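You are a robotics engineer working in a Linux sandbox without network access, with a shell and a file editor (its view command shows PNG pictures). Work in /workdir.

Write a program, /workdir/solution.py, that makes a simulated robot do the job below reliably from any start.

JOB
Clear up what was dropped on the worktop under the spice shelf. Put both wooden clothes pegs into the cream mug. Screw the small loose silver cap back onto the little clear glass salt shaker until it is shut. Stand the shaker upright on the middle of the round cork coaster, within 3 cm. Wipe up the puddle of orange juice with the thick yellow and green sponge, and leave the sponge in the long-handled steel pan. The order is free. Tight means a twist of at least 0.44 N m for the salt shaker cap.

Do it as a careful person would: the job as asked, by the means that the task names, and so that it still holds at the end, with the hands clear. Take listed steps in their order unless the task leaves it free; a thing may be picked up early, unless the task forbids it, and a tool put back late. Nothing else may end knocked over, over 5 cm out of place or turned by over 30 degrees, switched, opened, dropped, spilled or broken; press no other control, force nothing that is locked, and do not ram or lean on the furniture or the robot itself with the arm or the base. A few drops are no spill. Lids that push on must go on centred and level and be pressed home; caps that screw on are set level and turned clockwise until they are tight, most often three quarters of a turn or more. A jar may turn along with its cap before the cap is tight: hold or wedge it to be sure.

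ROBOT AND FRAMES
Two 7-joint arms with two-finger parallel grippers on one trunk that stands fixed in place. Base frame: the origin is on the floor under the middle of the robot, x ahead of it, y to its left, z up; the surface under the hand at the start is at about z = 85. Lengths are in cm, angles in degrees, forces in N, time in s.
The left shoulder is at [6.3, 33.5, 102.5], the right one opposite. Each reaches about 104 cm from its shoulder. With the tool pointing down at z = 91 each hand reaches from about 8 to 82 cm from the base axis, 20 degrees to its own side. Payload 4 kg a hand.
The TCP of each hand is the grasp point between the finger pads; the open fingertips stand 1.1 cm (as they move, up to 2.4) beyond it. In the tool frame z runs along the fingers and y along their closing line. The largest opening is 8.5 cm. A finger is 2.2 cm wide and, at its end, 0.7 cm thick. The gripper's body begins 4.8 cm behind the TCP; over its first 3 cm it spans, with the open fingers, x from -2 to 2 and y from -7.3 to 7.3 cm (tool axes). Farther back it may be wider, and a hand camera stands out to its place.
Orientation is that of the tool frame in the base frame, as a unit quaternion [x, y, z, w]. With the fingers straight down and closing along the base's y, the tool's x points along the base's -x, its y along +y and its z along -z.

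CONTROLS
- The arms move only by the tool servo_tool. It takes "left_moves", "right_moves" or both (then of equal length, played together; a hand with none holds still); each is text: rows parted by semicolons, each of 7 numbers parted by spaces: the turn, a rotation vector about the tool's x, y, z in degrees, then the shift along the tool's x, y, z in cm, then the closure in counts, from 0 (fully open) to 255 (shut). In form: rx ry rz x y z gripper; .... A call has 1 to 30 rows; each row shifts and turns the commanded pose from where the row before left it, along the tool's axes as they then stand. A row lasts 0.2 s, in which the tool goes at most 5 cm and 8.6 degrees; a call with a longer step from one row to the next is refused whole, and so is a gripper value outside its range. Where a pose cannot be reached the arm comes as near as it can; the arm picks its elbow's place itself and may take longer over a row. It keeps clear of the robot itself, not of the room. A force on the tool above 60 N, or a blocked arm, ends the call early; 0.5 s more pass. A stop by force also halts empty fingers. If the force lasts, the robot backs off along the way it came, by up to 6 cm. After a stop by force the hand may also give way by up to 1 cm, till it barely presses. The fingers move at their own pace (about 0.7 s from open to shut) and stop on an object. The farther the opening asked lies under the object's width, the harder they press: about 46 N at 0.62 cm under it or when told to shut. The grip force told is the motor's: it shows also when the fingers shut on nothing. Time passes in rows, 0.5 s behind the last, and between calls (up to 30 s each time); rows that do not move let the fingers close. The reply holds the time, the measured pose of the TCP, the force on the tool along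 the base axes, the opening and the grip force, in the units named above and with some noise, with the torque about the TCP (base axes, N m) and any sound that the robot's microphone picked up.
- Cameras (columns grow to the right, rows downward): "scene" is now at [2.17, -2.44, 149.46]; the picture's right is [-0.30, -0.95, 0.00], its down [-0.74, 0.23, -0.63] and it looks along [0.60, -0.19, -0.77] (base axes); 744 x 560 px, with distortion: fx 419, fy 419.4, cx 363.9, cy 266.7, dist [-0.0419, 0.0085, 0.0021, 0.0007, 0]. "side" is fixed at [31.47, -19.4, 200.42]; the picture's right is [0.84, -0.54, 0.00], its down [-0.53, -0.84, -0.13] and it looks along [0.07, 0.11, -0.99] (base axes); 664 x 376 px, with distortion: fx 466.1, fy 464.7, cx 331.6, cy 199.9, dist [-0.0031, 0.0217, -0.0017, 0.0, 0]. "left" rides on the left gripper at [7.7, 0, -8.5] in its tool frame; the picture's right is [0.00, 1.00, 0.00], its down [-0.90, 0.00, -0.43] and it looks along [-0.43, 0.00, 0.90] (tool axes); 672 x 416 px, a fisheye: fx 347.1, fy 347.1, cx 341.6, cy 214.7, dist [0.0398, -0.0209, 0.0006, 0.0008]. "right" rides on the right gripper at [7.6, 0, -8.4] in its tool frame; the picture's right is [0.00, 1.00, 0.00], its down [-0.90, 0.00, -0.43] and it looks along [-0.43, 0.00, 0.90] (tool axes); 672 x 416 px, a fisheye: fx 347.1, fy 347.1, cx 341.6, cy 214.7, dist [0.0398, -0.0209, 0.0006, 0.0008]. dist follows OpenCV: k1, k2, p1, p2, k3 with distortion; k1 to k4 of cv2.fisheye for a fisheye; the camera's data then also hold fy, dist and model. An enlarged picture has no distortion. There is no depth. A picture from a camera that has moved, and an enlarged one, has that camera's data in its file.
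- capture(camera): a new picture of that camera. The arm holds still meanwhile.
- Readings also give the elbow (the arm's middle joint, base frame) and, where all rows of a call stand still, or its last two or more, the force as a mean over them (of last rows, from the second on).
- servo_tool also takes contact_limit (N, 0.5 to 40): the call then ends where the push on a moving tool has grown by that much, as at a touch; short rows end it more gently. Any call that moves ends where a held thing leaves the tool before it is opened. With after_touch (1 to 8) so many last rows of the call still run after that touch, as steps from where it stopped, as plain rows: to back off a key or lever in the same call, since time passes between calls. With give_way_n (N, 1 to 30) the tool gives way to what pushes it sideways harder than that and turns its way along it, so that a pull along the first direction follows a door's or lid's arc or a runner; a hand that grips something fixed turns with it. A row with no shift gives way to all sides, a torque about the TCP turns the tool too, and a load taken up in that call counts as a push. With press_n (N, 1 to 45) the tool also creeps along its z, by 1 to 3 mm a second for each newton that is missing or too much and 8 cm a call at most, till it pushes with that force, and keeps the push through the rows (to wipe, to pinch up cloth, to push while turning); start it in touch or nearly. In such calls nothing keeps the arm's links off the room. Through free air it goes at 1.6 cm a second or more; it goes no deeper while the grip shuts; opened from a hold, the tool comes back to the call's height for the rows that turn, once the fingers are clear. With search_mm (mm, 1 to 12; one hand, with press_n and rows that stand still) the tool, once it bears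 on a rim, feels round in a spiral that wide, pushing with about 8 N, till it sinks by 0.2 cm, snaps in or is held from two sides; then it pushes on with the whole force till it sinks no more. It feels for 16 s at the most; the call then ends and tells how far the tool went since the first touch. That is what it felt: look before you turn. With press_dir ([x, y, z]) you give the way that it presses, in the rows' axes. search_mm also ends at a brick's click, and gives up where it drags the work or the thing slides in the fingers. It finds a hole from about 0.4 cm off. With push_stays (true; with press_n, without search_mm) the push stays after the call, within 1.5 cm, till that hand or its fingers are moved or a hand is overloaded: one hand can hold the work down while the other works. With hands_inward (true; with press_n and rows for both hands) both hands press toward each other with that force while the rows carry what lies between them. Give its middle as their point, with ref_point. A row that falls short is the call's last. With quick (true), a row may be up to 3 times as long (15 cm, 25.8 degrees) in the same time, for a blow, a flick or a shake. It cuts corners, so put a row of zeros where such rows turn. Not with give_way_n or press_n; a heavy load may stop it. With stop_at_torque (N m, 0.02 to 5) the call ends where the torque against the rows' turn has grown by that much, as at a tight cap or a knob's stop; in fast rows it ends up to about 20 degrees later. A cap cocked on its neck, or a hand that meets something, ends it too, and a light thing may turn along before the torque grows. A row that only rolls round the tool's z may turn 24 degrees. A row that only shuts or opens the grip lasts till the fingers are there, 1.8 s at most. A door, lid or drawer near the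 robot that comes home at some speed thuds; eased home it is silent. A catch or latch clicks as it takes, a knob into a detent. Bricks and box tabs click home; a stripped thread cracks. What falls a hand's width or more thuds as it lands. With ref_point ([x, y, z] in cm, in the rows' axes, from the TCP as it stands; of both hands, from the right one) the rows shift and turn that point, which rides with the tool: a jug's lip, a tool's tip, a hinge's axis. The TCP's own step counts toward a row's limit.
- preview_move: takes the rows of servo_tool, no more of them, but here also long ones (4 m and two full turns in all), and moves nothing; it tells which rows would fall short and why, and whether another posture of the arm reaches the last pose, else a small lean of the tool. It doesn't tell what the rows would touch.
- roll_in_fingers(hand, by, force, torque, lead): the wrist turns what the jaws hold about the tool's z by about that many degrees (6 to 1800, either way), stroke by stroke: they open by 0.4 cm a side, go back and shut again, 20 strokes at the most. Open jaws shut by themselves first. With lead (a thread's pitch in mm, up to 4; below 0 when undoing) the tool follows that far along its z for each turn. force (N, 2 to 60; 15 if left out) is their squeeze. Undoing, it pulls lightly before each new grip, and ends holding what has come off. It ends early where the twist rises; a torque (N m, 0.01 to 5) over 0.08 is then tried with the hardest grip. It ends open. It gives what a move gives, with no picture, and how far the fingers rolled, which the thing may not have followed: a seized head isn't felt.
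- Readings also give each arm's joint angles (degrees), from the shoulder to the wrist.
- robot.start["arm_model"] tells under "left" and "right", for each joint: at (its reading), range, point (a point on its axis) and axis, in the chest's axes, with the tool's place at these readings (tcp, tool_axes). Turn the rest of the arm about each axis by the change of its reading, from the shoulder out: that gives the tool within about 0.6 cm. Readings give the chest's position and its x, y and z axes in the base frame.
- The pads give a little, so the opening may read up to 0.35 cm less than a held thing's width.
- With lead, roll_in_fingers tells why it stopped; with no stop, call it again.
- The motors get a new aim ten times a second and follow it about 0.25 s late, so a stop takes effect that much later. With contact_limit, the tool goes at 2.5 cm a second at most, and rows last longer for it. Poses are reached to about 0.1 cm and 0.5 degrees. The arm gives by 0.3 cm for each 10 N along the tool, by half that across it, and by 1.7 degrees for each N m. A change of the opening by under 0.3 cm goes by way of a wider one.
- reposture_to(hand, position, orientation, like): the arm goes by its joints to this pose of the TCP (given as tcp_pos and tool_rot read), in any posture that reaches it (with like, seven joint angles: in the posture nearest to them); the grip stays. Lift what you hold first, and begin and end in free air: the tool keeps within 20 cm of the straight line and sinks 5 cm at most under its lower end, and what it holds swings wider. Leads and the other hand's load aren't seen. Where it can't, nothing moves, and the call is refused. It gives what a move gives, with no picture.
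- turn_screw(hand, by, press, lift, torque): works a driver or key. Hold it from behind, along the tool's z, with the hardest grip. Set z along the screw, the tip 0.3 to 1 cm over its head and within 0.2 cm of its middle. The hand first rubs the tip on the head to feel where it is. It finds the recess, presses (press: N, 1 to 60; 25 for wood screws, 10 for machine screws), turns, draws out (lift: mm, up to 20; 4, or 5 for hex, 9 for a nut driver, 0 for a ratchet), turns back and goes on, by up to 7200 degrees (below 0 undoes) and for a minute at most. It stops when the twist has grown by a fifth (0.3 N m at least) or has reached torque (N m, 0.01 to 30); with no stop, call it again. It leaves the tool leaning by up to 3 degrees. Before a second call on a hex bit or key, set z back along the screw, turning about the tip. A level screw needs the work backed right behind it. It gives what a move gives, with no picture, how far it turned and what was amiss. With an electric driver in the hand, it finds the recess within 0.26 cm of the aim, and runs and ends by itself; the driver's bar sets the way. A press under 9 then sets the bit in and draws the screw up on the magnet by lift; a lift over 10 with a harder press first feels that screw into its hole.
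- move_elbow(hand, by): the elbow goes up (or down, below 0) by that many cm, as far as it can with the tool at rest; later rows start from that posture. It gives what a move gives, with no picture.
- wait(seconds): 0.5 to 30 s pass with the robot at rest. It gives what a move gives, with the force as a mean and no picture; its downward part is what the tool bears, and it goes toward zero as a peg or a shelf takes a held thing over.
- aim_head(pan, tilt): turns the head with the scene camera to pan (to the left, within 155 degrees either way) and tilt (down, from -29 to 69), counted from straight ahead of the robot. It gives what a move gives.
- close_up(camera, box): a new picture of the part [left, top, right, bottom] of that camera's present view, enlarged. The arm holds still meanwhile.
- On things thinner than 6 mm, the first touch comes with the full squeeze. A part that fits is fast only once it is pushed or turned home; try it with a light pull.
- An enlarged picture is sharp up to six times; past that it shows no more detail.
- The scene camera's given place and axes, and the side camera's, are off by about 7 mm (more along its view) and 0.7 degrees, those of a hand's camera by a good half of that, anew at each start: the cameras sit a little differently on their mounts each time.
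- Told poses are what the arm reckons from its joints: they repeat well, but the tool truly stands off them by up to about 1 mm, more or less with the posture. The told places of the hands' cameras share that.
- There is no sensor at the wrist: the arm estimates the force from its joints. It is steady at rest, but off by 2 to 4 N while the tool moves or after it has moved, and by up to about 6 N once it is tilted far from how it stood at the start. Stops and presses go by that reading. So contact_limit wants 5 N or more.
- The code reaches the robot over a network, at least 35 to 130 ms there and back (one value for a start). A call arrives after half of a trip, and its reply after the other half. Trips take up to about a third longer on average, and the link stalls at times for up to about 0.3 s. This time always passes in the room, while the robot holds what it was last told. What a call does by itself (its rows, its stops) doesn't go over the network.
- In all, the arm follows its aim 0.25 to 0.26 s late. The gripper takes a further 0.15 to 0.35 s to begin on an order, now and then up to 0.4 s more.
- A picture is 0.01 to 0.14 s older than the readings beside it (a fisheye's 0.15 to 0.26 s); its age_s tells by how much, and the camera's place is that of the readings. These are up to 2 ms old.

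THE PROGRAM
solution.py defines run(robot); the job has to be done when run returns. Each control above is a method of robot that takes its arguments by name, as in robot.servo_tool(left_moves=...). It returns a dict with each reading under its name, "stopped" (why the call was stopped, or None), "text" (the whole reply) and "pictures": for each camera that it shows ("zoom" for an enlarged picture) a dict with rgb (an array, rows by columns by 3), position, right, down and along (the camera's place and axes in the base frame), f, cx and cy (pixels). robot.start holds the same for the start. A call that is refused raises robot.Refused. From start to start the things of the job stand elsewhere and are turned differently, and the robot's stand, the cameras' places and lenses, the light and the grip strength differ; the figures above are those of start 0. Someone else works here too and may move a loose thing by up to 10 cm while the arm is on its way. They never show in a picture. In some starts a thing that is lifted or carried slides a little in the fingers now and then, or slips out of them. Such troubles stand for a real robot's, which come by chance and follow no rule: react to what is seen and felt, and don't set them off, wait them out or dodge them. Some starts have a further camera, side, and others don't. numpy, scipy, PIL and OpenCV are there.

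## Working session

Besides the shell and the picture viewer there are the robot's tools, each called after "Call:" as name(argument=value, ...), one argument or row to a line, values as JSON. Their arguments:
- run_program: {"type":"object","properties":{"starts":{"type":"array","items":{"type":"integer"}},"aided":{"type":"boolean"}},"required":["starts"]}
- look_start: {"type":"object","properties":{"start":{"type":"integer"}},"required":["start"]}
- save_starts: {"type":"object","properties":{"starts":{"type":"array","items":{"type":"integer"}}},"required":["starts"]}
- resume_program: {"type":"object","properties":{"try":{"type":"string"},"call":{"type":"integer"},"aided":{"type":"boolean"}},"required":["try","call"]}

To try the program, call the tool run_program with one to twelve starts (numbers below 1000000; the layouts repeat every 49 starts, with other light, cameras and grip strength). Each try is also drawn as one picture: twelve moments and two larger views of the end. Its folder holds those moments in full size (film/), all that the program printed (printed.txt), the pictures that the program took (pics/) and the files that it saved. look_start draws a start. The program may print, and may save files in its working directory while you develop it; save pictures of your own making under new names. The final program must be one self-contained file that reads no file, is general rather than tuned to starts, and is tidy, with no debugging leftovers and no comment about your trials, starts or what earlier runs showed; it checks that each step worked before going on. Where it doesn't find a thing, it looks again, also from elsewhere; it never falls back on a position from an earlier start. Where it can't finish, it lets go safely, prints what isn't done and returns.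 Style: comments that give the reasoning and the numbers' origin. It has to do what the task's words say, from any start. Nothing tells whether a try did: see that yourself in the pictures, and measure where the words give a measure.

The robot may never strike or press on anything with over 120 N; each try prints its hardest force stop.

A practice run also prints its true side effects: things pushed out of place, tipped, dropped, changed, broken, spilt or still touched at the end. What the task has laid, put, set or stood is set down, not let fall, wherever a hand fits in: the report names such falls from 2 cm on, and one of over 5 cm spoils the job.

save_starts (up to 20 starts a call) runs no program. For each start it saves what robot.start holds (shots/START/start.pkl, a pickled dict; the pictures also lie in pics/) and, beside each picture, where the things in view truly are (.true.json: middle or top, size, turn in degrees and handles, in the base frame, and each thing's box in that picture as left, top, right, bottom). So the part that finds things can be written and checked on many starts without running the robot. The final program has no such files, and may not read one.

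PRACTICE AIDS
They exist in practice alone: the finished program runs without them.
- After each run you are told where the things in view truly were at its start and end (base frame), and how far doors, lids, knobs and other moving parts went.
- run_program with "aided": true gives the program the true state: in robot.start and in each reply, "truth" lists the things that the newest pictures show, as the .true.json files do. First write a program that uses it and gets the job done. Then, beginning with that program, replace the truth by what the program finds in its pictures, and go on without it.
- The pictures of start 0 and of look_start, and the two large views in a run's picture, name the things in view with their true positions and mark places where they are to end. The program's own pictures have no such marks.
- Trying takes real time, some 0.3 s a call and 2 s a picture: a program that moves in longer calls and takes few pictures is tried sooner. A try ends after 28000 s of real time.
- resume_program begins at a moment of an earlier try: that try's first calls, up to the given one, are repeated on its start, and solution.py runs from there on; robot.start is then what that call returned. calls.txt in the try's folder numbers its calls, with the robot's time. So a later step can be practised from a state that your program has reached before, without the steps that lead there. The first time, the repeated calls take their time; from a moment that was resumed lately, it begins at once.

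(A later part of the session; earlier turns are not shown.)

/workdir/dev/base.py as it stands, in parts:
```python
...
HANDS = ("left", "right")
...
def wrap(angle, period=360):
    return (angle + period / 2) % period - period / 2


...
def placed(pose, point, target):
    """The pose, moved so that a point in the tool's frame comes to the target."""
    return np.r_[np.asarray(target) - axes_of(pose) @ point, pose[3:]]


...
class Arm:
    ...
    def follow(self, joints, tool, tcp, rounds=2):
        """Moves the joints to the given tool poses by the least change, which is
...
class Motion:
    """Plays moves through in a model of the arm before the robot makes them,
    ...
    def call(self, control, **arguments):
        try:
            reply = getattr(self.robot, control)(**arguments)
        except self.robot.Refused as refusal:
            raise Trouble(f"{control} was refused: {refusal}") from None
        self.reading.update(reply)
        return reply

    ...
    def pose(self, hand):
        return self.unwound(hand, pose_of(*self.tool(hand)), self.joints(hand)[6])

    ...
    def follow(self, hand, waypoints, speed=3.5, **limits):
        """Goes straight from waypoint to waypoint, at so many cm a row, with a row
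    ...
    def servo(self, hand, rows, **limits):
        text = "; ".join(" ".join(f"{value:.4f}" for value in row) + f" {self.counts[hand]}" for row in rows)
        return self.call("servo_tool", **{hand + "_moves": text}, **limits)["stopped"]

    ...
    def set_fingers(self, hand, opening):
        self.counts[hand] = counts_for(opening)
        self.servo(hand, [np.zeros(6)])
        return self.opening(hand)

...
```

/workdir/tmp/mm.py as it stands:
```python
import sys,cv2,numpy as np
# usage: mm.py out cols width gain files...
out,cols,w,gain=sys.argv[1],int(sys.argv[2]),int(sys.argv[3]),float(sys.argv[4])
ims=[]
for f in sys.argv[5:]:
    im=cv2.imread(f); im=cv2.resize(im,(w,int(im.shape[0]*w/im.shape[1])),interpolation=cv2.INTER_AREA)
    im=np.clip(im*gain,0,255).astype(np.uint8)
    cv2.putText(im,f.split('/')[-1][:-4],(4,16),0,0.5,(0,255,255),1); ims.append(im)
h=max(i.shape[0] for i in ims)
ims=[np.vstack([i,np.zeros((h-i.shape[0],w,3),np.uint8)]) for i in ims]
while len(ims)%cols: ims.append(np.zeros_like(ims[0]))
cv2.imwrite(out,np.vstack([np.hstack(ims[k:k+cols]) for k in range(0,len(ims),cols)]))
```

Call:
resume_program(
  try="014_start0",
  call=153,
  aided=true,
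)

```text
start 0: the program ran to its end; ended at 481 s after 53 calls; force stops 0; side effects: salt shaker is still touched; salt shaker cap is still touched; picture: runs/017_start0/film.png
truly, at the start (base frame, cm): clothes peg middle [26.7, 8.4, 85.5], turned 103.0 degrees; mug middle [62.2, 18.9, 89.7], turned 23.0 degrees; clothes peg middle [51.1, 7.4, 85.5], turned 57.0 degrees; salt shaker middle [32.4, -10.4, 88.9], turned 42.0 degrees; coaster top [37.1, -45.6, 85.6], turned -62.0 degrees; sponge middle [34.9, -21.1, 86.6]; milk pan middle [60.8, -30.9, 89.9], turned -73.0 degrees; salt shaker cap middle [39.0, 6.3, 85.7], turned -90.0 degrees; scouring pad middle [37.0, 19.3, 85.5], turned -2.0 degrees; clothes peg leg middle [25.9, 9.0, 85.5], turned to -0.0 degrees (shut 0.0, open 11.0); clothes peg leg middle [50.9, 8.3, 85.5], turned to -0.0 degrees (shut 0.0, open 11.0); coaster middle [37.1, -45.6, 85.3], turned -62.0 degrees; spice jar middle [69.7, -25.0, 137.2], turned -50.0 degrees; spice jar middle [68.7, -16.0, 137.2], turned -90.0 degrees; tea tin middle [71.7, -39.0, 139.6], turned -82.0 degrees; lid middle [77.5, -17.7, 105.1], turned -90.0 degrees
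truly, at the end (base frame, cm): clothes peg middle [60.6, 18.8, 88.1], turned -174.0 degrees; mug middle [62.2, 18.9, 89.7], turned 23.0 degrees; clothes peg middle [61.7, 17.0, 89.2], turned 124.0 degrees; salt shaker middle [32.5, -10.3, 89.0], turned 48.0 degrees; coaster top [37.1, -45.6, 85.6], turned -62.0 degrees; sponge middle [58.7, -23.8, 87.1]; milk pan middle [60.8, -30.9, 89.9], turned -73.0 degrees; salt shaker cap middle [32.5, -9.9, 93.5], turned -122.0 degrees; sink unit cupboard drawer middle [47.4, -19.2, 72.8], slid to 0.0 (shut 0.0, open 47.5); scouring pad middle [37.0, 19.3, 85.5], turned -2.0 degrees; coaster middle [37.1, -45.6, 85.3], turned -62.0 degrees; clothes peg leg middle [61.1, 16.8, 88.6], turned to -0.0 degrees (shut 0.0, open 11.0); clothes peg leg middle [60.1, 18.1, 87.7], turned to -0.0 degrees (shut 0.0, open 11.0)
truly, parts that move: clothes peg leg turns from 0 (shut) to 11 (open) degrees: -0 at the start, -0 to -0 on the way, -0 at the end; clothes peg leg turns from 0 (shut) to 11 (open) degrees: -0 at the start, -0 to -0 on the way, -0 at the end; sink unit cupboard drawer slides from 0 (shut) to 475 (open) mm: 0 at the start, 0 to 0 on the way, 0 at the end; clothes peg leg turns from 0 (shut) to 11 (open) degrees: -0 at the start, -0 to -0 on the way, -0 at the end; clothes peg leg turns from 0 (shut) to 11 (open) degrees: -0 at the start, -0 to -0 on the way, -0 at the end
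1.8, -2.8, 1.1] [([32.4, -10.4, 88.9], 0), ([32.4, -10.4, 93.6], 4)]  the force on the tool changed
  search 336s [ 0.28  0.56 95.09] [-6.7, -5.4, 8.3] [([32.6, -10.1, 89.0], 3), ([32.6, -9.9, 93.3], 9)] 
touch 0.1 0.1 341s [ 0.11  0.03 95.46] [-2.0, -2.1, 0.5] [([32.5, -10.3, 89.0], 3), ([32.5, -10.4, 93.7], 8)]  the force on the tool changed
  search 358s [ 0.72  0.05 94.89] [-9.0, 3.1, 3.8] [([33.0, -10.4, 88.9], 1), ([33.1, -10.3, 93.2], 1)] 
touch -0.2 0 363s [-0.18  0.04 95.24] [-1.4, -2.3, 1.2] [([32.5, -10.3, 88.9], 0), ([32.2, -10.4, 93.5], 2)]  the force on the tool changed
  search 380s [-0.32 -0.57 95.16] [1.3, -3.0, 8.9] [([32.5, -10.3, 88.9], 0), ([32.1, -11.0, 93.4], 1)] 
touch 0 0.3 385s [ 0.06  0.32 95.16] [-0.4, -2.6, -0.2] [([32.5, -10.3, 88.9], 0), ([32.4, -10.1, 93.5], 0)]  the force on the tool changed
  search 403s [-0.11 -0.28 95.17] [1.5, -1.0, 7.4] [([32.5, -10.3, 88.9], 0), ([32.3, -10.7, 93.4], 0)] 
touch 0.2 0.2 407s [ 0.25  0.18 95.19] [-2.0, -0.5, 1.5] [([32.5, -10.3, 88.9], 0), ([32.6, -10.2, 93.5], 0)]  the force on the tool changed
  ring 413s [ 0.26  0.08 95.17] [-0.3, -1.8, 2.7] [([32.5, -10.3, 88.9], 0), ([32.6, -10.3, 93.5], 0)] 
  ring 418s [ 0.27  0.01 95.19] [-0.7, -1.8, 4.8] [([32.5, -10.3, 88.9], 0), ([32.7, -10.4, 93.5], 0)] 
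  ring 424s [ 0.23 -0.02 95.19] [0.9, -0.9, 4.4] [([32.5, -10.3, 88.9], 0), ([32.6, -10.4, 93.5], 0)] 
  ring 429s [ 0.28 -0.11 95.2 ] [2.1, -1.6, 4.2] [([32.5, -10.3, 88.9], 0), ([32.7, -10.5, 93.5], 0)] 
touch -0.2 0.1 434s [-0.2   0.1  95.17] [-1.0, -1.6, 0.6] [([32.5, -10.3, 88.9], 0), ([32.2, -10.3, 93.5], 0)]  the force on the tool changed
  ring 439s [-0.13  0.04 95.17] [0.0, -2.5, 7.0] [([32.5, -10.3, 88.9], 0), ([32.3, -10.4, 93.5], 0)] 
  ring 444s [-0.17  0.02 95.17] [-0.7, -2.6, 6.1] [([32.5, -10.3, 88.9], 0), ([32.2, -10.4, 93.5], 0)] 
  ring 450s [-0.04 -0.03 94.99] [4.0, 0.2, 4.7] [([32.4, -10.4, 88.9], 0), ([32.4, -10.4, 93.3], 1)] 
touch 0 -0.3 455s [ 0.07 -0.23 95.18] [-1.1, -0.4, 0.0] [([32.5, -10.3, 88.9], 0), ([32.5, -10.6, 93.5], 0)]  the force on the tool changed
  ring 460s [ 0.04 -0.29 95.17] [-1.3, -1.6, 4.7] [([32.5, -10.3, 88.9], 0), ([32.4, -10.7, 93.5], 0)] 
  ring 466s [ 0.04 -0.43 95.17] [0.0, -1.6, 3.5] [([32.5, -10.3, 88.9], 0), ([32.4, -10.8, 93.5], 0)] 
  ring 471s [-0.04 -0.57 95.16] [0.1, -1.1, 5.5] [([32.5, -10.3, 88.9], 0), ([32.4, -11.0, 93.5], 0)] 
  ring 476s [ 0.03 -0.39 95.03] [-1.0, 1.8, 2.1] [([32.5, -10.6, 89.0], 3), ([32.4, -10.8, 93.3], 1)]
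```

```bash
cd /workdir && head -5 runs/017_start0/printed.txt; ls runs/017_start0/pics runs/017_start0/film; cd runs/007_start0/pics; python3 /workdir/tmp/mm.py /workdir/tmp/a.png 2 600 1.5 022_zoom.png 029_zoom.png
```

```text
touch 312s [ 0.02 -0.01 95.27] [-1.2, -2.2, 0.1] [([32.4, -10.4, 88.9], 0), ([32.4, -10.4, 93.5], 0)]  the force on the tool changed
press 314s [ 0.02  0.01 94.98] [-3.5, -2.8, 11.2] [([32.4, -10.4, 88.9], 0), ([32.4, -10.4, 93.2], 4)] 
touch 0 0 319s [-0.05 -0.01 95.35] [-1.8, -2.8, 1.1] [([32.4, -10.4, 88.9], 0), ([32.4, -10.4, 93.6], 4)]  the force on the tool changed
  search 336s [ 0.28  0.56 95.09] [-6.7, -5.4, 8.3] [([32.6, -10.1, 89.0], 3), ([32.6, -9.9, 93.3], 9)] 
touch 0.1 0.1 341s [ 0.11  0.03 95.46] [-2.0, -2.1, 0.5] [([32.5, -10.3, 89.0], 3), ([32.5, -10.4, 93.7], 8)]  the force on the tool changed
runs/017_start0/film:
00_306s.png
01_337s.png
02_337s.png
03_358s.png
04_380s.png
05_403s.png
06_403s.png
07_429s.png
08_452s.png
09_476s.png
10_476s.png
11_481s.png

runs/017_start0/pics:
185_left.json
185_left.png
```

View /workdir/tmp/a.png

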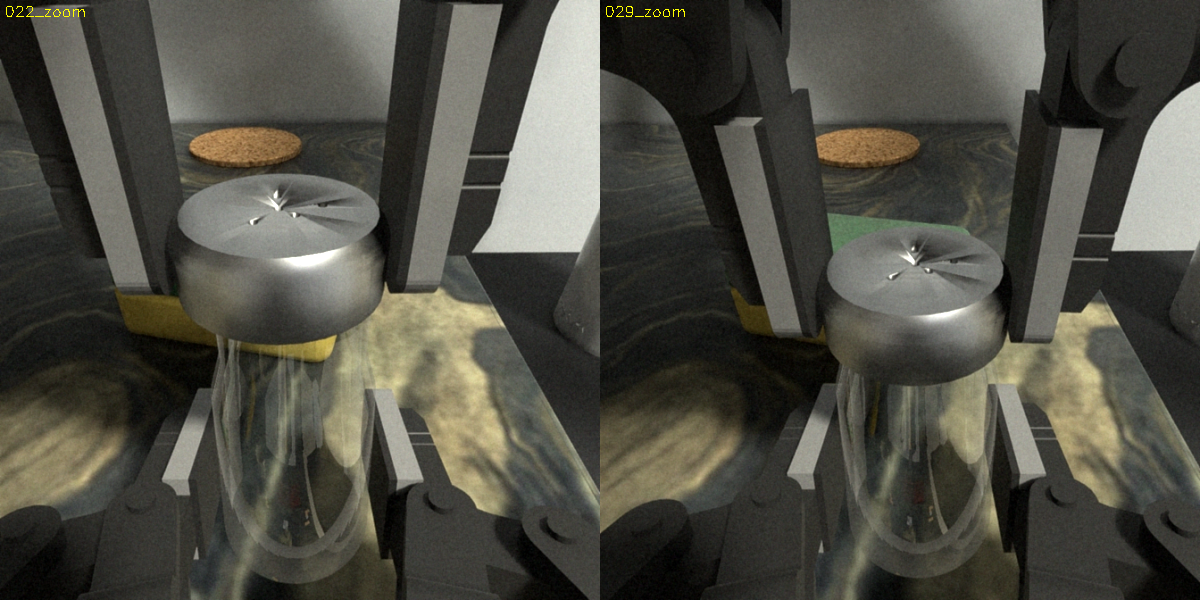

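```bash
cd /workdir && cp dev/base.py solution.py && cat >> solution.py <<'EOF'

def run(robot):
    np.set_printoptions(precision=2, suppress=True, linewidth=200)
    M = Motion(robot); H = "right"
    M.counts = {h: 255 for h in HANDS}
    M.call("capture", camera="left")
    def T(n): return next(t for t in M.reading["truth"] if t["name"] == n)
    def tr(): return "sh %s t%d cap %s t%d" % (T("salt shaker")["centre"], T("salt shaker")["tilt"], T("salt shaker cap")["centre"], T("salt shaker cap")["tilt"])
    def tell(w): print(w, "z%.2f" % M.pose(H)[2], np.round(M.reading[H + "_contact_force"]), tr())
    def trial(e, u, th=9, d0=0.45, s=0.25):
        off = np.array(T("salt shaker cap")["centre"][:2]) - M.pose(H)[:2]
        xy = np.array(T("salt shaker")["centre"][:2]) - off + e; u = np.array(u, float)
        def at(d, z, t): return placed(np.r_[0, 0, 0, -t * u, -90.0], [0, 0, 2.5], np.r_[xy + d * u, 92.8 + z])
        M.follow(H, at(d0, 0.8, th), 1.0)
        M.follow(H, at(d0, 0.0, th), 0.25); tell("e %s down" % (e,))
        M.follow(H, at(-s, -0.15, th), 0.1); tell("   slid")
        M.follow(H, np.linspace(at(-s, -0.15, th), at(0, -0.55, 0), 6)[1:], 0.1); tell("   level")
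        M.servo(H, np.zeros((6, 6)), press_n=10); tell("   press")
        M.follow(H, np.r_[M.pose(H)[:2], 96.5, 0, 0, -90], 0.4); tell("   up")
    M.set_fingers("left", 5.2)
    for e in ((0, 0), (0.2, 0), (-0.2, 0), (0, 0.2), (0, -0.25)):
        trial(e, (1, 0))
    M.set_fingers("left", 0)
    for e in ((0, 0), (0.2, 0), (-0.2, 0), (0, 0.2)):
        trial(e, (1, 0))
EOF
```

```text
(no output)
```

Call:
resume_program(
  try="014_start0",
  call=153,
  aided=true,
)

```text
start 0: the program ran to its end; ended at 413 s after 57 calls; force stops 0; side effects: salt shaker is still touched; salt shaker cap is still touched; picture: runs/018_start0/film.png
truly, at the start (base frame, cm): clothes peg middle [26.7, 8.4, 85.5], turned 103.0 degrees; mug middle [62.2, 18.9, 89.7], turned 23.0 degrees; clothes peg middle [51.1, 7.4, 85.5], turned 57.0 degrees; salt shaker middle [32.4, -10.4, 88.9], turned 42.0 degrees; coaster top [37.1, -45.6, 85.6], turned -62.0 degrees; sponge middle [34.9, -21.1, 86.6]; milk pan middle [60.8, -30.9, 89.9], turned -73.0 degrees; salt shaker cap middle [39.0, 6.3, 85.7], turned -90.0 degrees; scouring pad middle [37.0, 19.3, 85.5], turned -2.0 degrees; clothes peg leg middle [25.9, 9.0, 85.5], turned to -0.0 degrees (shut 0.0, open 11.0); clothes peg leg middle [50.9, 8.3, 85.5], turned to -0.0 degrees (shut 0.0, open 11.0); coaster middle [37.1, -45.6, 85.3], turned -62.0 degrees; spice jar middle [69.7, -25.0, 137.2], turned -50.0 degrees; spice jar middle [68.7, -16.0, 137.2], turned -90.0 degrees; tea tin middle [71.7, -39.0, 139.6], turned -82.0 degrees; lid middle [77.5, -17.7, 105.1], turned -90.0 degrees
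truly, at the end (base frame, cm): clothes peg middle [60.6, 18.8, 88.1], turned -174.0 degrees; mug middle [62.2, 18.9, 89.7], turned 23.0 degrees; clothes peg middle [61.7, 17.0, 89.2], turned 124.0 degrees; salt shaker middle [32.1, -10.6, 89.5], turned 35.0 degrees; coaster top [37.1, -45.6, 85.6], turned -62.0 degrees; sponge middle [58.7, -23.8, 87.1]; milk pan middle [60.8, -30.9, 89.9], turned -73.0 degrees; salt shaker cap middle [31.9, -10.4, 94.4], turned -122.0 degrees; sink unit cupboard drawer middle [47.4, -19.2, 72.8], slid to 0.0 (shut 0.0, open 47.5); scouring pad middle [37.0, 19.3, 85.5], turned -2.0 degrees; coaster middle [37.1, -45.6, 85.3], turned -62.0 degrees; clothes peg leg middle [61.1, 16.8, 88.6], turned to -0.0 degrees (shut 0.0, open 11.0); clothes peg leg middle [60.1, 18.1, 87.7], turned to -0.0 degrees (shut 0.0, open 11.0)
truly, parts that move: clothes peg leg turns from 0 (shut) to 11 (open) degrees: -0 at the start, -0 to -0 on the way, -0 at the end; clothes peg leg turns from 0 (shut) to 11 (open) degrees: -0 at the start, -0 to -0 on the way, -0 at the end; sink unit cupboard drawer slides from 0 (shut) to 475 (open) mm: 0 at the start, 0 to 0 on the way, 0 at the end; clothes peg leg turns from 0 (shut) to 11 (open) degrees: -0 at the start, -0 to -0 on the way, -0 at the end; clothes peg leg turns from 0 (shut) to 11 (open) degrees: -0 at the start, -0 to -0 on the way, -0 at the end
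) down z95.24 [ 1. -2. -1.] sh [32.2, -10.4, 89.4] t8 cap [32.8, -10.4, 93.5] t9
   slid z95.15 [ 3. -2. -0.] sh [31.8, -10.4, 89.3] t5 cap [32.2, -10.3, 93.4] t8
   level z94.85 [-0. -1.  2.] sh [32.2, -10.4, 88.9] t1 cap [32.2, -10.4, 93.1] t0
   press z94.53 [-1. -3.  7.] sh [32.2, -10.4, 88.9] t0 cap [32.2, -10.4, 92.8] t0
   up z96.20 [-1. -3. -0.] sh [32.2, -10.4, 90.3] t1 cap [32.2, -10.4, 94.4] t0
e (0, -0.25) down z95.29 [-0. -1.  0.] sh [32.1, -10.6, 89.5] t8 cap [32.7, -10.6, 93.5] t9
   slid z95.09 [ 2. -2.  0.] sh [31.7, -10.7, 89.3] t7 cap [32.2, -10.6, 93.3] t9
   level z94.83 [-2. -3. -1.] sh [32.1, -10.6, 88.9] t1 cap [32.1, -10.6, 93.1] t0
   press z94.55 [-2. -3. 10.] sh [32.2, -10.6, 88.9] t0 cap [32.2, -10.6, 92.8] t0
   up z96.11 [-2. -3.  0.] sh [32.2, -10.6, 90.3] t1 cap [32.2, -10.6, 94.3] t1
e (0, 0) down z95.68 [-6.  1.  9.] sh [32.5, -10.7, 89.8] t1 cap [32.7, -10.7, 93.9] t9
   slid z95.57 [ 0. -2. 20.] sh [32.3, -10.7, 89.7] t1 cap [32.4, -10.7, 93.8] t8
   level z94.83 [ 2. -2. 17.] sh [32.3, -10.7, 89.2] t1 cap [32.2, -10.6, 93.1] t1
   press z95.13 [ 1. -1.  9.] sh [32.2, -10.7, 89.5] t1 cap [32.1, -10.7, 93.4] t1
   up z95.80 [ 2. -1. -2.] sh [32.1, -10.8, 90.0] t2 cap [31.9, -10.9, 94.1] t1
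e (0.2, 0) down z95.70 [-3. -3.  6.] sh [32.3, -10.6, 89.5] t1 cap [33.1, -10.7, 94.0] t8
   slid z95.44 [ 4. -3. 12.] sh [32.0, -10.6, 89.3] t2 cap [32.6, -10.7, 93.7] t7
   level z95.21 [ 2. -2. 20.] sh [32.1, -10.7, 89.0] t4 cap [32.2, -10.8, 93.5] t2
   press z95.53 [ 1. -1. 10.] sh [32.1, -10.7, 89.3] t4 cap [32.2, -10.8, 93.8] t2
   up z96.00 [-0. -0. -2.] sh [32.2, -10.7, 89.5] t4 cap [31.9, -10.8, 94.3] t2
e (-0.2, 0) down z95.50 [-1. -3.  5.] sh [32.1, -10.7, 89.4] t4 cap [32.6, -10.8, 93.8] t9
   slid z95.38 [ 2. -4. 10.] sh [32.0, -10.6, 89.3] t4 cap [32.2, -10.8, 93.7] t9
   level z95.17 [ 1. -4. 17.] sh [32.1, -10.5, 89.0] t4 cap [32.0, -10.6, 93.5] t1
   press z95.31 [ 1. -4.  9.] sh [32.1, -10.6, 89.2] t4 cap [32.0, -10.7, 93.6] t1
   up z96.03 [-0. -1. -1.] sh [32.2, -10.7, 89.5] t4 cap [31.8, -10.6, 94.3] t0
e (0, 0.2) down z95.45 [-0. -1.  6.] sh [32.1, -10.6, 89.3] t4 cap [32.9, -10.6, 93.8] t9
   slid z95.29 [ 4. -3. 11.] sh [31.9, -10.6, 89.2] t4 cap [32.4, -10.5, 93.6] t9
   level z95.21 [ 2. -8. 20.] sh [31.9, -10.5, 89.0] t4 cap [32.2, -10.3, 93.5] t1
   press z95.36 [ 2. -7. 10.] sh [31.9, -10.6, 89.2] t4 cap [32.1, -10.4, 93.7] t1
   up z96.09 [-2. -4.  0.] sh [32.1, -10.6, 89.5] t4 cap [31.9, -10.4, 94.4] t1
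```

```bash
cd /workdir && head -24 runs/018_start0/printed.txt
```

```text
e (0, 0) down z95.24 [-2. -4. -1.] sh [32.4, -10.4, 88.9] t0 cap [32.9, -10.4, 93.5] t9
   slid z95.18 [-1. -3. -1.] sh [32.2, -10.4, 89.0] t2 cap [32.3, -10.4, 93.4] t9
   level z95.01 [-2. -3.  6.] sh [32.4, -10.4, 88.9] t0 cap [32.4, -10.4, 93.2] t0
   press z94.93 [-2. -3.  9.] sh [32.4, -10.4, 88.9] t0 cap [32.4, -10.4, 93.1] t0
   up z96.04 [-1. -2. -1.] sh [32.4, -10.5, 90.0] t0 cap [32.4, -10.4, 94.2] t1
e (0.2, 0) down z95.28 [ 0. -2. -0.] sh [32.5, -10.5, 89.3] t9 cap [33.2, -10.5, 93.5] t9
   slid z95.09 [ 1. -2.  1.] sh [31.9, -10.6, 89.1] t8 cap [32.5, -10.5, 93.3] t8
   level z94.89 [-2. -2.  3.] sh [32.5, -10.5, 88.9] t1 cap [32.6, -10.5, 93.1] t1
   press z94.57 [-2. -3.  7.] sh [32.6, -10.6, 88.9] t0 cap [32.6, -10.6, 92.8] t0
   up z96.13 [-1. -2. -2.] sh [32.5, -10.6, 90.4] t0 cap [32.5, -10.6, 94.3] t0
e (-0.2, 0) down z95.27 [-0. -0.  0.] sh [32.2, -10.6, 89.4] t8 cap [32.8, -10.6, 93.5] t9
   slid z95.13 [ 1. -3.  0.] sh [31.7, -10.7, 89.2] t6 cap [32.2, -10.6, 93.4] t9
   level z94.84 [-1. -2.  2.] sh [32.3, -10.5, 88.9] t0 cap [32.3, -10.5, 93.0] t0
   press z94.56 [-2. -3.  8.] sh [32.3, -10.5, 88.9] t0 cap [32.3, -10.5, 92.8] t0
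   up z96.14 [-2. -2. -0.] sh [32.3, -10.5, 90.3] t0 cap [32.3, -10.5, 94.3] t0
e (0, 0.2) down z95.24 [ 1. -2. -1.] sh [32.2, -10.4, 89.4] t8 cap [32.8, -10.4, 93.5] t9
   slid z95.15 [ 3. -2. -0.] sh [31.8, -10.4, 89.3] t5 cap [32.2, -10.3, 93.4] t8
   level z94.85 [-0. -1.  2.] sh [32.2, -10.4, 88.9] t1 cap [32.2, -10.4, 93.1] t0
   press z94.53 [-1. -3.  7.] sh [32.2, -10.4, 88.9] t0 cap [32.2, -10.4, 92.8] t0
   up z96.20 [-1. -3. -0.] sh [32.2, -10.4, 90.3] t1 cap [32.2, -10.4, 94.4] t0
e (0, -0.25) down z95.29 [-0. -1.  0.] sh [32.1, -10.6, 89.5] t8 cap [32.7, -10.6, 93.5] t9
   slid z95.09 [ 2. -2.  0.] sh [31.7, -10.7, 89.3] t7 cap [32.2, -10.6, 93.3] t9
   level z94.83 [-2. -3. -1.] sh [32.1, -10.6, 88.9] t1 cap [32.1, -10.6, 93.1] t0
   press z94.55 [-2. -3. 10.] sh [32.2, -10.6, 88.9] t0 cap [32.2, -10.6, 92.8] t0
```

```bash
cd /workdir && cp dev/base.py solution.py && cat >> solution.py <<'EOF'

def run(robot):
    np.set_printoptions(precision=2, suppress=True, linewidth=200)
    M = Motion(robot); H = "right"
    M.counts = {h: 255 for h in HANDS}
    M.call("capture", camera="left")
    def T(n): return next(t for t in M.reading["truth"] if t["name"] == n)
    out = []
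    def tell(w):
        s, c = T("salt shaker"), T("salt shaker cap")
        out.append("%s F%.0f d%s t%d/%d y%d" % (w, M.reading[H + "_contact_force"][2], np.round(np.subtract(c["centre"], s["centre"]) * 10).astype(int), s["tilt"], c["tilt"], wrap(c["yaw"] - s["yaw"])))
    def trial(e, u, free, th=9, d0=0.5, s=0.3):
        if free: M.set_fingers("left", 5.2)
        off = np.array(T("salt shaker cap")["centre"][:2]) - M.pose(H)[:2]
        xy = np.array(T("salt shaker")["centre"][:2]) - off + e; u = np.array(u, float)
        def at(d, z, t): return placed(np.r_[0, 0, 0, -t * u, -90.0], [0, 0, 2.5], np.r_[xy + d * u, 92.8 + z])
        M.follow(H, [at(d0, 0.8, th), at(d0, 0.0, th)], 0.3)
        M.follow(H, at(-s, -0.15, th), 0.1); tell("slid")
        M.follow(H, np.linspace(at(-s, -0.15, th), at(0, -0.55, 0), 6)[1:], 0.1); tell("level")
        M.servo(H, np.zeros((8, 6)), press_n=12); tell("press")
        if free: M.set_fingers("left", 0)
        M.follow(H, np.r_[M.pose(H)[:2], 97.2, 0, 0, -90], 0.3); tell("up")
        M.set_fingers("left", 5.2); M.set_fingers("left", 0)
        print(free, e, " | ".join(out)); out.clear()
    for free in (1, 0):
        for e in ((0.25, 0), (-0.25, 0), (0, 0.25), (0, -0.25), (0.2, 0.2), (-0.2, -0.2)):
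            trial(e, (1, 0), free)
EOF
```

```text
(no output)
```

Call:
resume_program(
  try="014_start0",
  call=153,
  aided=true,
)

```text
start 0: the program ran to its end; ended at 505 s after 97 calls; force stops 0; side effects: salt shaker cap is still touched; picture: runs/019_start0/film.png
truly, at the start (base frame, cm): clothes peg middle [26.7, 8.4, 85.5], turned 103.0 degrees; mug middle [62.2, 18.9, 89.7], turned 23.0 degrees; clothes peg middle [51.1, 7.4, 85.5], turned 57.0 degrees; salt shaker middle [32.4, -10.4, 88.9], turned 42.0 degrees; coaster top [37.1, -45.6, 85.6], turned -62.0 degrees; sponge middle [34.9, -21.1, 86.6]; milk pan middle [60.8, -30.9, 89.9], turned -73.0 degrees; salt shaker cap middle [39.0, 6.3, 85.7], turned -90.0 degrees; scouring pad middle [37.0, 19.3, 85.5], turned -2.0 degrees; clothes peg leg middle [25.9, 9.0, 85.5], turned to -0.0 degrees (shut 0.0, open 11.0); clothes peg leg middle [50.9, 8.3, 85.5], turned to -0.0 degrees (shut 0.0, open 11.0); coaster middle [37.1, -45.6, 85.3], turned -62.0 degrees; spice jar middle [69.7, -25.0, 137.2], turned -50.0 degrees; spice jar middle [68.7, -16.0, 137.2], turned -90.0 degrees; tea tin middle [71.7, -39.0, 139.6], turned -82.0 degrees; lid middle [77.5, -17.7, 105.1], turned -90.0 degrees
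truly, at the end (base frame, cm): clothes peg middle [60.6, 18.8, 88.1], turned -174.0 degrees; mug middle [62.2, 18.9, 89.7], turned 23.0 degrees; clothes peg middle [61.7, 17.0, 89.2], turned 124.0 degrees; salt shaker middle [28.9, -13.4, 88.9], turned -3.0 degrees; coaster top [37.1, -45.6, 85.6], turned -62.0 degrees; sponge middle [58.7, -23.8, 87.1]; milk pan middle [60.8, -30.9, 89.9], turned -73.0 degrees; salt shaker cap middle [28.9, -13.7, 95.0], turned -122.0 degrees; sink unit cupboard drawer middle [47.4, -19.2, 72.8], slid to 0.0 (shut 0.0, open 47.5); scouring pad middle [37.0, 19.3, 85.5], turned -2.0 degrees; coaster middle [37.1, -45.6, 85.3], turned -62.0 degrees; clothes peg leg middle [61.1, 16.8, 88.6], turned to -0.0 degrees (shut 0.0, open 11.0); clothes peg leg middle [60.1, 18.1, 87.7], turned to -0.0 degrees (shut 0.0, open 11.0)
truly, parts that move: clothes peg leg turns from 0 (shut) to 11 (open) degrees: -0 at the start, -0 to -0 on the way, -0 at the end; clothes peg leg turns from 0 (shut) to 11 (open) degrees: -0 at the start, -0 to -0 on the way, -0 at the end; sink unit cupboard drawer slides from 0 (shut) to 475 (open) mm: 0 at the start, 0 to 0 on the way, 0 at the end; clothes peg leg turns from 0 (shut) to 11 (open) degrees: -0 at the start, -0 to -0 on the way, -0 at the end; clothes peg leg turns from 0 (shut) to 11 (open) degrees: -0 at the start, -0 to -0 on the way, -0 at the end
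1 (0.25, 0) slid F1 d[ 2  1 44] t2/9 y-162 | level F11 d[ 3  0 45] t0/0 y-163 | press F13 d[ 3  1 45] t0/0 y-163 | up F-1 d[ 2  0 59] t0/1 y-163
1 (-0.25, 0) slid F3 d[-1  0 44] t4/9 y-161 | level F3 d[ 0  0 42] t0/1 y-157 | press F14 d[ 0  0 39] t0/0 y-158 | up F0 d[-2  1 60] t1/0 y-158
1 (0, 0.25) slid F3 d[ 4  1 45] t0/9 y-155 | level F13 d[ 4  1 46] t0/0 y-155 | press F12 d[ 4  1 45] t0/0 y-155 | up F-2 d[ 0  4 61] t0/1 y-156
1 (0, -0.25) slid F3 d[ 5 -1 45] t0/9 y-157 | level F12 d[ 6  1 45] t0/0 y-156 | press F12 d[ 6  1 45] t0/0 y-156 | up F0 d[ 4  3 60] t0/1 y-157
1 (0.2, 0.2) slid F3 d[ 5  1 45] t1/9 y-156 | level F11 d[ 5  1 45] t0/1 y-156 | press F10 d[ 6  1 45] t0/0 y-157 | up F-1 d[ 2  3 61] t0/1 y-157
1 (-0.2, -0.2) slid F4 d[ 2  1 45] t1/9 y-157 | level F3 d[ 0  0 41] t1/0 y-158 | press F12 d[ 0  0 39] t0/0 y-158 | up F0 d[-2 -1 60] t0/1 y-158
0 (0.25, 0) slid F1 d[ 1  0 45] t0/9 y-157 | level F5 d[ 0  0 42] t0/0 y-158 | press F12 d[ 0  0 39] t0/0 y-158 | up F1 d[ 3  0 61] t0/1 y-157
0 (-0.25, 0) slid F0 d[ 1  1 45] t2/8 y-155 | level F7 d[-1  0 43] t2/1 y-155 | press F11 d[-1  1 42] t2/1 y-155 | up F2 d[-4  5 61] t1/1 y-152
0 (0, 0.25) slid F3 d[ 5  1 45] t0/9 y-115 | level F12 d[ 6  2 46] t0/1 y-116 | press F11 d[ 6  2 45] t0/1 y-116 | up F-1 d[ 6  2 59] t0/1 y-116
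0 (0, -0.25) slid F4 d[ 4 -1 45] t0/9 y-118 | level F15 d[ 5 -1 45] t0/0 y-118 | press F12 d[ 6  0 45] t0/0 y-118 | up F0 d[ 6 -1 59] t0/1 y-118
0 (0.2, 0.2) slid F2 d[ 3  1 46] t0/9 y-117 | level F18 d[ 4  2 45] t0/1 y-117 | press F11 d[ 4  2 45] t0/1 y-117 | up F-0 d[ 4  3 60] t0/2 y-117
0 (-0.2, -0.2) slid F8 d[ 3 -3 47] t0/9 y-117 | level F15 d[ 1 -2 45] t0/5 y-119 | press F10 d[ 0 -2 45] t0/5 y-119 | up F0 d[ 0 -3 62] t0/4 y-119
```

```bash
cd /workdir; ls; wc src/*; cat build.sh; cat src/00_head* src/10_geometry* src/20_arm*
```

```text
build.sh
dev
old
pics
runs
shots
solution.py
src
start0
tmp
    12    118    619 src/00_head.py
    87    374   3023 src/10_geometry.py
   155   1043   7939 src/20_arm.py
   162    884   7714 src/30_view.py
    56    349   2859 src/40_room.py
    77    558   4343 src/45_calibrate.py
   297   1706  15163 src/50_motion.py
   174   1216   8938 src/60_things.py
    91    630   4697 src/65_glass.py
   288   1702  15275 src/70_eyes.py
   244   1369  11564 src/80_hands.py
   352   1987  18775 src/85_job.py
  1995  11936 100909 total
#!/bin/sh
cd /workdir && cat src/[0-9]*.py > solution.py
if [ "$1" = dev ]; then cat dev/spy.py >> solution.py; fi
python3 -c "import ast;ast.parse(open('solution.py').read())" && wc solution.py
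"""Clears up the worktop under the spice shelf: both pegs into the mug, the juice
wiped up and the sponge left in the pan, the cap screwed onto the salt shaker, and
the shaker stood on the coaster.

The hands first look the worktop over.  The marble's veins tell how the cameras sit
on their mounts, and the things are found by their outlines and colours.  Each move
is played through in a model of the arm before it is made, each thing is looked at
again just before the hand closes or opens, and a last survey checks the result.

Lengths are in cm, angles in degrees, forces in N, all in the robot's base frame.
"""

import itertools
from collections import Counter
from contextlib import contextmanager
from dataclasses import dataclass, replace
from functools import partial

import cv2
import numpy as np
from scipy import ndimage
from scipy.spatial.transform import Rotation

HANDS = ("left", "right")
TABLE = 85.0  # height of the worktop, from the task
UP = np.array([0.0, 0.0, 1.0])


# ---------------------------------------------------------------------------
# Poses
#
# A pose is [x, y, z, lean_x, lean_y, yaw].  The yaw is the heading of the
# hand's camera side while the fingers point down; the lean then swings the
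# fingertips towards (lean_x, lean_y) by that vector's length in degrees.
# Unlike quaternions these numbers say which way round the wrist has to roll.
# ---------------------------------------------------------------------------

def rotation(vector):
    """Matrices of rotation vectors in degrees, for any leading shape."""
    vector = np.asarray(vector, float)
    flat = Rotation.from_rotvec(vector.reshape(-1, 3), degrees=True)
    return flat.as_matrix().reshape(vector.shape + (3,))


def rotation_vector(matrix):
    return Rotation.from_matrix(matrix).as_rotvec(degrees=True)


def heading(angle):
    return np.array([np.cos(np.radians(angle)), np.sin(np.radians(angle))])


def bearing(vector):
    return float(np.degrees(np.arctan2(vector[1], vector[0])))


def wrap(angle, period=360):
    return (angle + period / 2) % period - period / 2


def make_pose(xy, z, yaw, lean=0.0, towards=None):
    """By default the hand leans so that its camera comes on top."""
    return np.r_[xy[:2], z, lean * heading(yaw if towards is None else towards), yaw]


def axes_of(pose):
    """The tool's x, y and z as columns, for any leading shape."""
    pose = np.asarray(pose, float)
    zero = np.zeros(pose.shape[:-1])
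    lean = rotation(np.stack([pose[..., 4], -pose[..., 3], zero], -1))
    return lean @ rotation(np.stack([zero, zero, pose[..., 5]], -1)) * [1, -1, -1]


def pose_of(position, axes):
    lean = np.degrees(np.arccos(np.clip(-axes[2, 2], -1, 1))) * heading(bearing(axes[:, 2]))
    upright = rotation([-lean[1], lean[0], 0]) @ axes
    return np.r_[position, lean, bearing(upright[:, 0])]


def shifted(pose, x=0.0, y=0.0, z=0.0, yaw=0.0):
    return pose + np.array([x, y, z, 0, 0, yaw])


def backed(pose, distance):
    """The pose, drawn back along its fingers; for any leading shape."""
    back = axes_of(pose)[..., 2] * distance
    return pose - np.concatenate([back, np.zeros_like(back)], -1)


def placed(pose, point, target):
    """The pose, moved so that a point in the tool's frame comes to the target."""
    return np.r_[np.asarray(target) - axes_of(pose) @ point, pose[3:]]


def steps_between(a, b, shift, turn):
    """How many steps of at most this shift and turn lead from pose a to pose b."""
    change = np.asarray(b) - a
    angle = np.linalg.norm(change[..., 3:], axis=-1)
    return np.maximum(np.linalg.norm(change[..., :3], axis=-1) / shift, angle / turn)


# ---------------------------------------------------------------------------
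# The robot's shape and kinematics
# ---------------------------------------------------------------------------

FULL_OPENING = 8.53  # as read with the gripper at 0 counts; it is linear down to 255


def counts_for(opening):
    return int(np.clip(round(255 * (1 - opening / FULL_OPENING)), 0, 255))


def tip_reach(opening):
    """How far the fingertips stand beyond the TCP.  The fingers swing on
    5.75 cm links, which gives the stated 1.1 cm when open and 2.4 near shut."""
    return np.sqrt(5.75 ** 2 - (3.7 - (FULL_OPENING - opening) / 2) ** 2) - 3.3


def hand_spheres(opening):
    """Spheres (x, y, z, radius; tool frame) that fill the hand: the task's
    measures of fingers, body and camera, and the wrist as pictures show it."""
    tip, pad = tip_reach(opening), opening / 2
    knuckle = pad + 2.55
    side = [(0.7, pad + 0.4, tip - back, 0.42) for back in (0.4, 1.2, 2.1, 3.0)]
    side += [(0.5, pad + 0.9, tip - 2.9, 0.65), (1.2, pad + 0.8, tip - 4.45, 0.85),
             (0.8, knuckle, tip - 5.1, 0.8), (1.2, (pad + 2.1) / 2, (tip - 12.2) / 2, 0.95)]
    spheres = [(sx * x, sy * y, z, r) for x, y, z, r in side for sx in (-1, 1) for sy in (-1, 1)]
    for sy in (-1, 1):
        spheres += [(0, sy * (knuckle + 5.4) / 2, -5.6, 1.3), (0, sy * (4.4 + pad / 3), -7.8, 1.6),
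                    (0, sy * 2.0, -8.4, 2.5), (5.4, sy * 2.4, -15.5, 2.7)]
    spheres += [(7.7, 0, -8.5, 2.1), (5.0, 0, -10.5, 1.8), (-3.7, 0, -12.0, 1.5),
                (0, 0, -11.5, 3.9), (0, 0, -15.0, 4.4), (0, 0, -19.0, 4.5),
                (0, 0, -23.0, 4.5), (0, 0, -27.0, 5.0)]
    return np.array(spheres, float)


class Arm:
    """Kinematics from robot.start["arm_model"], for many postures at once."""

    # Spheres along shoulder - elbow - wrist: (link, share of its length, radius).
    LINKS = ([(0, s, 5.6) for s in (0.15, 0.3, 0.45, 0.6, 0.75, 0.88)] + [(1, 0.0, 7.0)]
             + [(1, s, 5.3) for s in (0.2, 0.4, 0.6, 0.8)] + [(1, 1.0, 5.8)])

    def __init__(self, model, chest_position, chest_axes):
        chest = np.array(chest_axes, float)
        self.at = np.array(model["at"], float)
        self.range = np.array(model["range"], float)
        self.points = np.array(model["point"]) @ chest + chest_position
        self.tcp = np.array(model["tcp"]) @ chest + chest_position
        self.tool = (np.array(model["tool_axes"]) @ chest).T
        axes = np.array(model["axis"]) @ chest
        self.axes = axes / np.linalg.norm(axes, axis=1, keepdims=True)
        self.cross = np.array([np.cross(np.eye(3), axis) for axis in self.axes])
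        self.shoulder = self.points[1]

    def forward(self, joints):
        """For (n, 7) angles: joint points, joint axes, tool axes and TCP."""
        angles = np.radians(joints - self.at)[..., None, None]
        turns = np.eye(3) + np.sin(angles) * self.cross + (1 - np.cos(angles)) * (self.cross @ self.cross)
        total = np.broadcast_to(np.eye(3), (len(joints), 3, 3))
        points, axes = [np.broadcast_to(self.points[0], (len(joints), 3))], []
        for i, link in enumerate(np.diff(np.vstack([self.points, self.tcp]), axis=0)):
            axes.append(total @ self.axes[i])
            total = total @ turns[:, i]
            points.append(points[-1] + total @ link)
        return np.stack(points[:7], 1), np.stack(axes, 1), total @ self.tool, points[7]

    def follow(self, joints, tool, tcp, rounds=2):
        """Moves the joints to the given tool poses by the least change, which is
        how servo_tool places the elbow while no joint is at its limit."""
        for _ in range(rounds):
            points, axes, now, at = self.forward(joints)
            # Metres and radians weigh the same.
            jacobian = np.concatenate([np.cross(axes, at[:, None] - points) / 100, axes], 2)
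            error = np.concatenate([(tcp - at) / 100, np.cross(now, tool, axis=1).sum(2) / 2], 1)
            normal = jacobian.transpose(0, 2, 1) @ jacobian + 1e-4 * np.eye(6)
            joints = joints + np.degrees(jacobian @ np.linalg.solve(normal, error[..., None]))[..., 0]
        return joints

    def spheres(self, joints, hand):
        """Centres (n, m, 3) and radii (m) of the hand's spheres and the links'."""
        points, _, tool, tcp = self.forward(joints)
        bones = points[:, [1, 3, 5]]
        links = [bones[:, i] + share * (bones[:, i + 1] - bones[:, i]) for i, share, _ in self.LINKS]
        centres = np.concatenate([tcp[:, None] + hand[:, :3] @ tool.transpose(0, 2, 1), np.stack(links, 1)], 1)
        return centres, np.r_[hand[:, 3], [radius for _, _, radius in self.LINKS]]

    def slack(self, joints):
        """Degrees to the nearest joint limit.  An elbow that is nearly straight
        counts as one, for the arm then has no reach left."""
        room = np.minimum(joints - self.range[:, 0], self.range[:, 1] - joints)
        return np.minimum(room.min(-1), joints[..., 3] - 12)

    def elbow_up(self, pose):
        """The posture for a pose with the elbow straight above the arm's line
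        and the wrist furthest from its limits."""
        tool, tcp = axes_of(pose)[None], pose[None, :3]
        wrist = tcp[0] - 31 * tool[0, :, 2] - self.shoulder  # joint 6 lies 31 cm behind the TCP
        seeds = np.array([[bearing(wrist) * self.axes[0, 2], 15, 0, 85, 0, 70, roll] for roll in (-120, 0, 120)], float)
        for _ in range(25):
            seeds = self.follow(seeds, tool, tcp, 1)
            seeds[:, 0] -= 0.5 * seeds[:, 2]  # trade the upper arm's twist for the first joint
            seeds[:, 2] *= 0.5
        seeds = wrap(self.follow(seeds, tool, tcp, 4))
        return seeds[np.argmax(self.slack(seeds) - 100 * np.linalg.norm(self.forward(seeds)[3] - tcp, axis=1))]


# ---------------------------------------------------------------------------
# Obstacles
# ---------------------------------------------------------------------------

@dataclass
class Solid:
    """An upright prism over a rounded rectangle; with a wall, only its rim."""
    name: str
    xy: np.ndarray
    top: float
    half: tuple = (0.0, 0.0)
    radius: float = 0.0
    yaw: float = 0.0
    wall: float = 0.0
    bottom: float = 0.0

    def beside(self, points):
        """Signed distance from the outline, as seen from above."""
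        offset = points[..., :2] - np.asarray(self.xy, points.dtype)
        c, s = heading(self.yaw).astype(points.dtype)
        u = np.abs(offset[..., 0] * c + offset[..., 1] * s) - float(self.half[0])
        v = np.abs(offset[..., 1] * c - offset[..., 0] * s) - float(self.half[1])
        return np.hypot(np.maximum(u, 0), np.maximum(v, 0)) + np.minimum(np.maximum(u, v), 0) - self.radius

    def distance(self, points):
        flat = self.beside(points)
        if self.wall:
            flat = np.maximum(flat, -flat - self.wall)
        rise = np.maximum(points[..., 2] - float(self.top), float(self.bottom) - points[..., 2])
        return np.hypot(np.maximum(flat, 0), np.maximum(rise, 0)) + np.minimum(np.maximum(flat, rise), 0)

    def at(self, xy, bottom):
        return replace(self, xy=np.asarray(xy, float), bottom=bottom, top=self.top - self.bottom + bottom)

    def filling(self):
        """Spheres (x, y, z, radius) that fill the solid."""
        extent = np.r_[np.add(self.half, self.radius), (self.top - self.bottom) / 2]
        size = extent.min()
        ticks = [np.linspace(-span, span, int(np.ceil(1.4 * span / size)) + 1) for span in extent - size]
        centres = np.array(list(itertools.product(*ticks))) @ rotation([0, 0, -self.yaw])
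        centres += np.r_[self.xy, (self.top + self.bottom) / 2]
        centres = centres[self.beside(centres) < 0.2 - size]
        return np.c_[centres, np.full(len(centres), size)]


def block(name, x, y, z):
    return Solid(name, np.array([np.mean(x), np.mean(y)]), z[1], (np.ptp(x) / 2, np.ptp(y) / 2), bottom=z[0])
```

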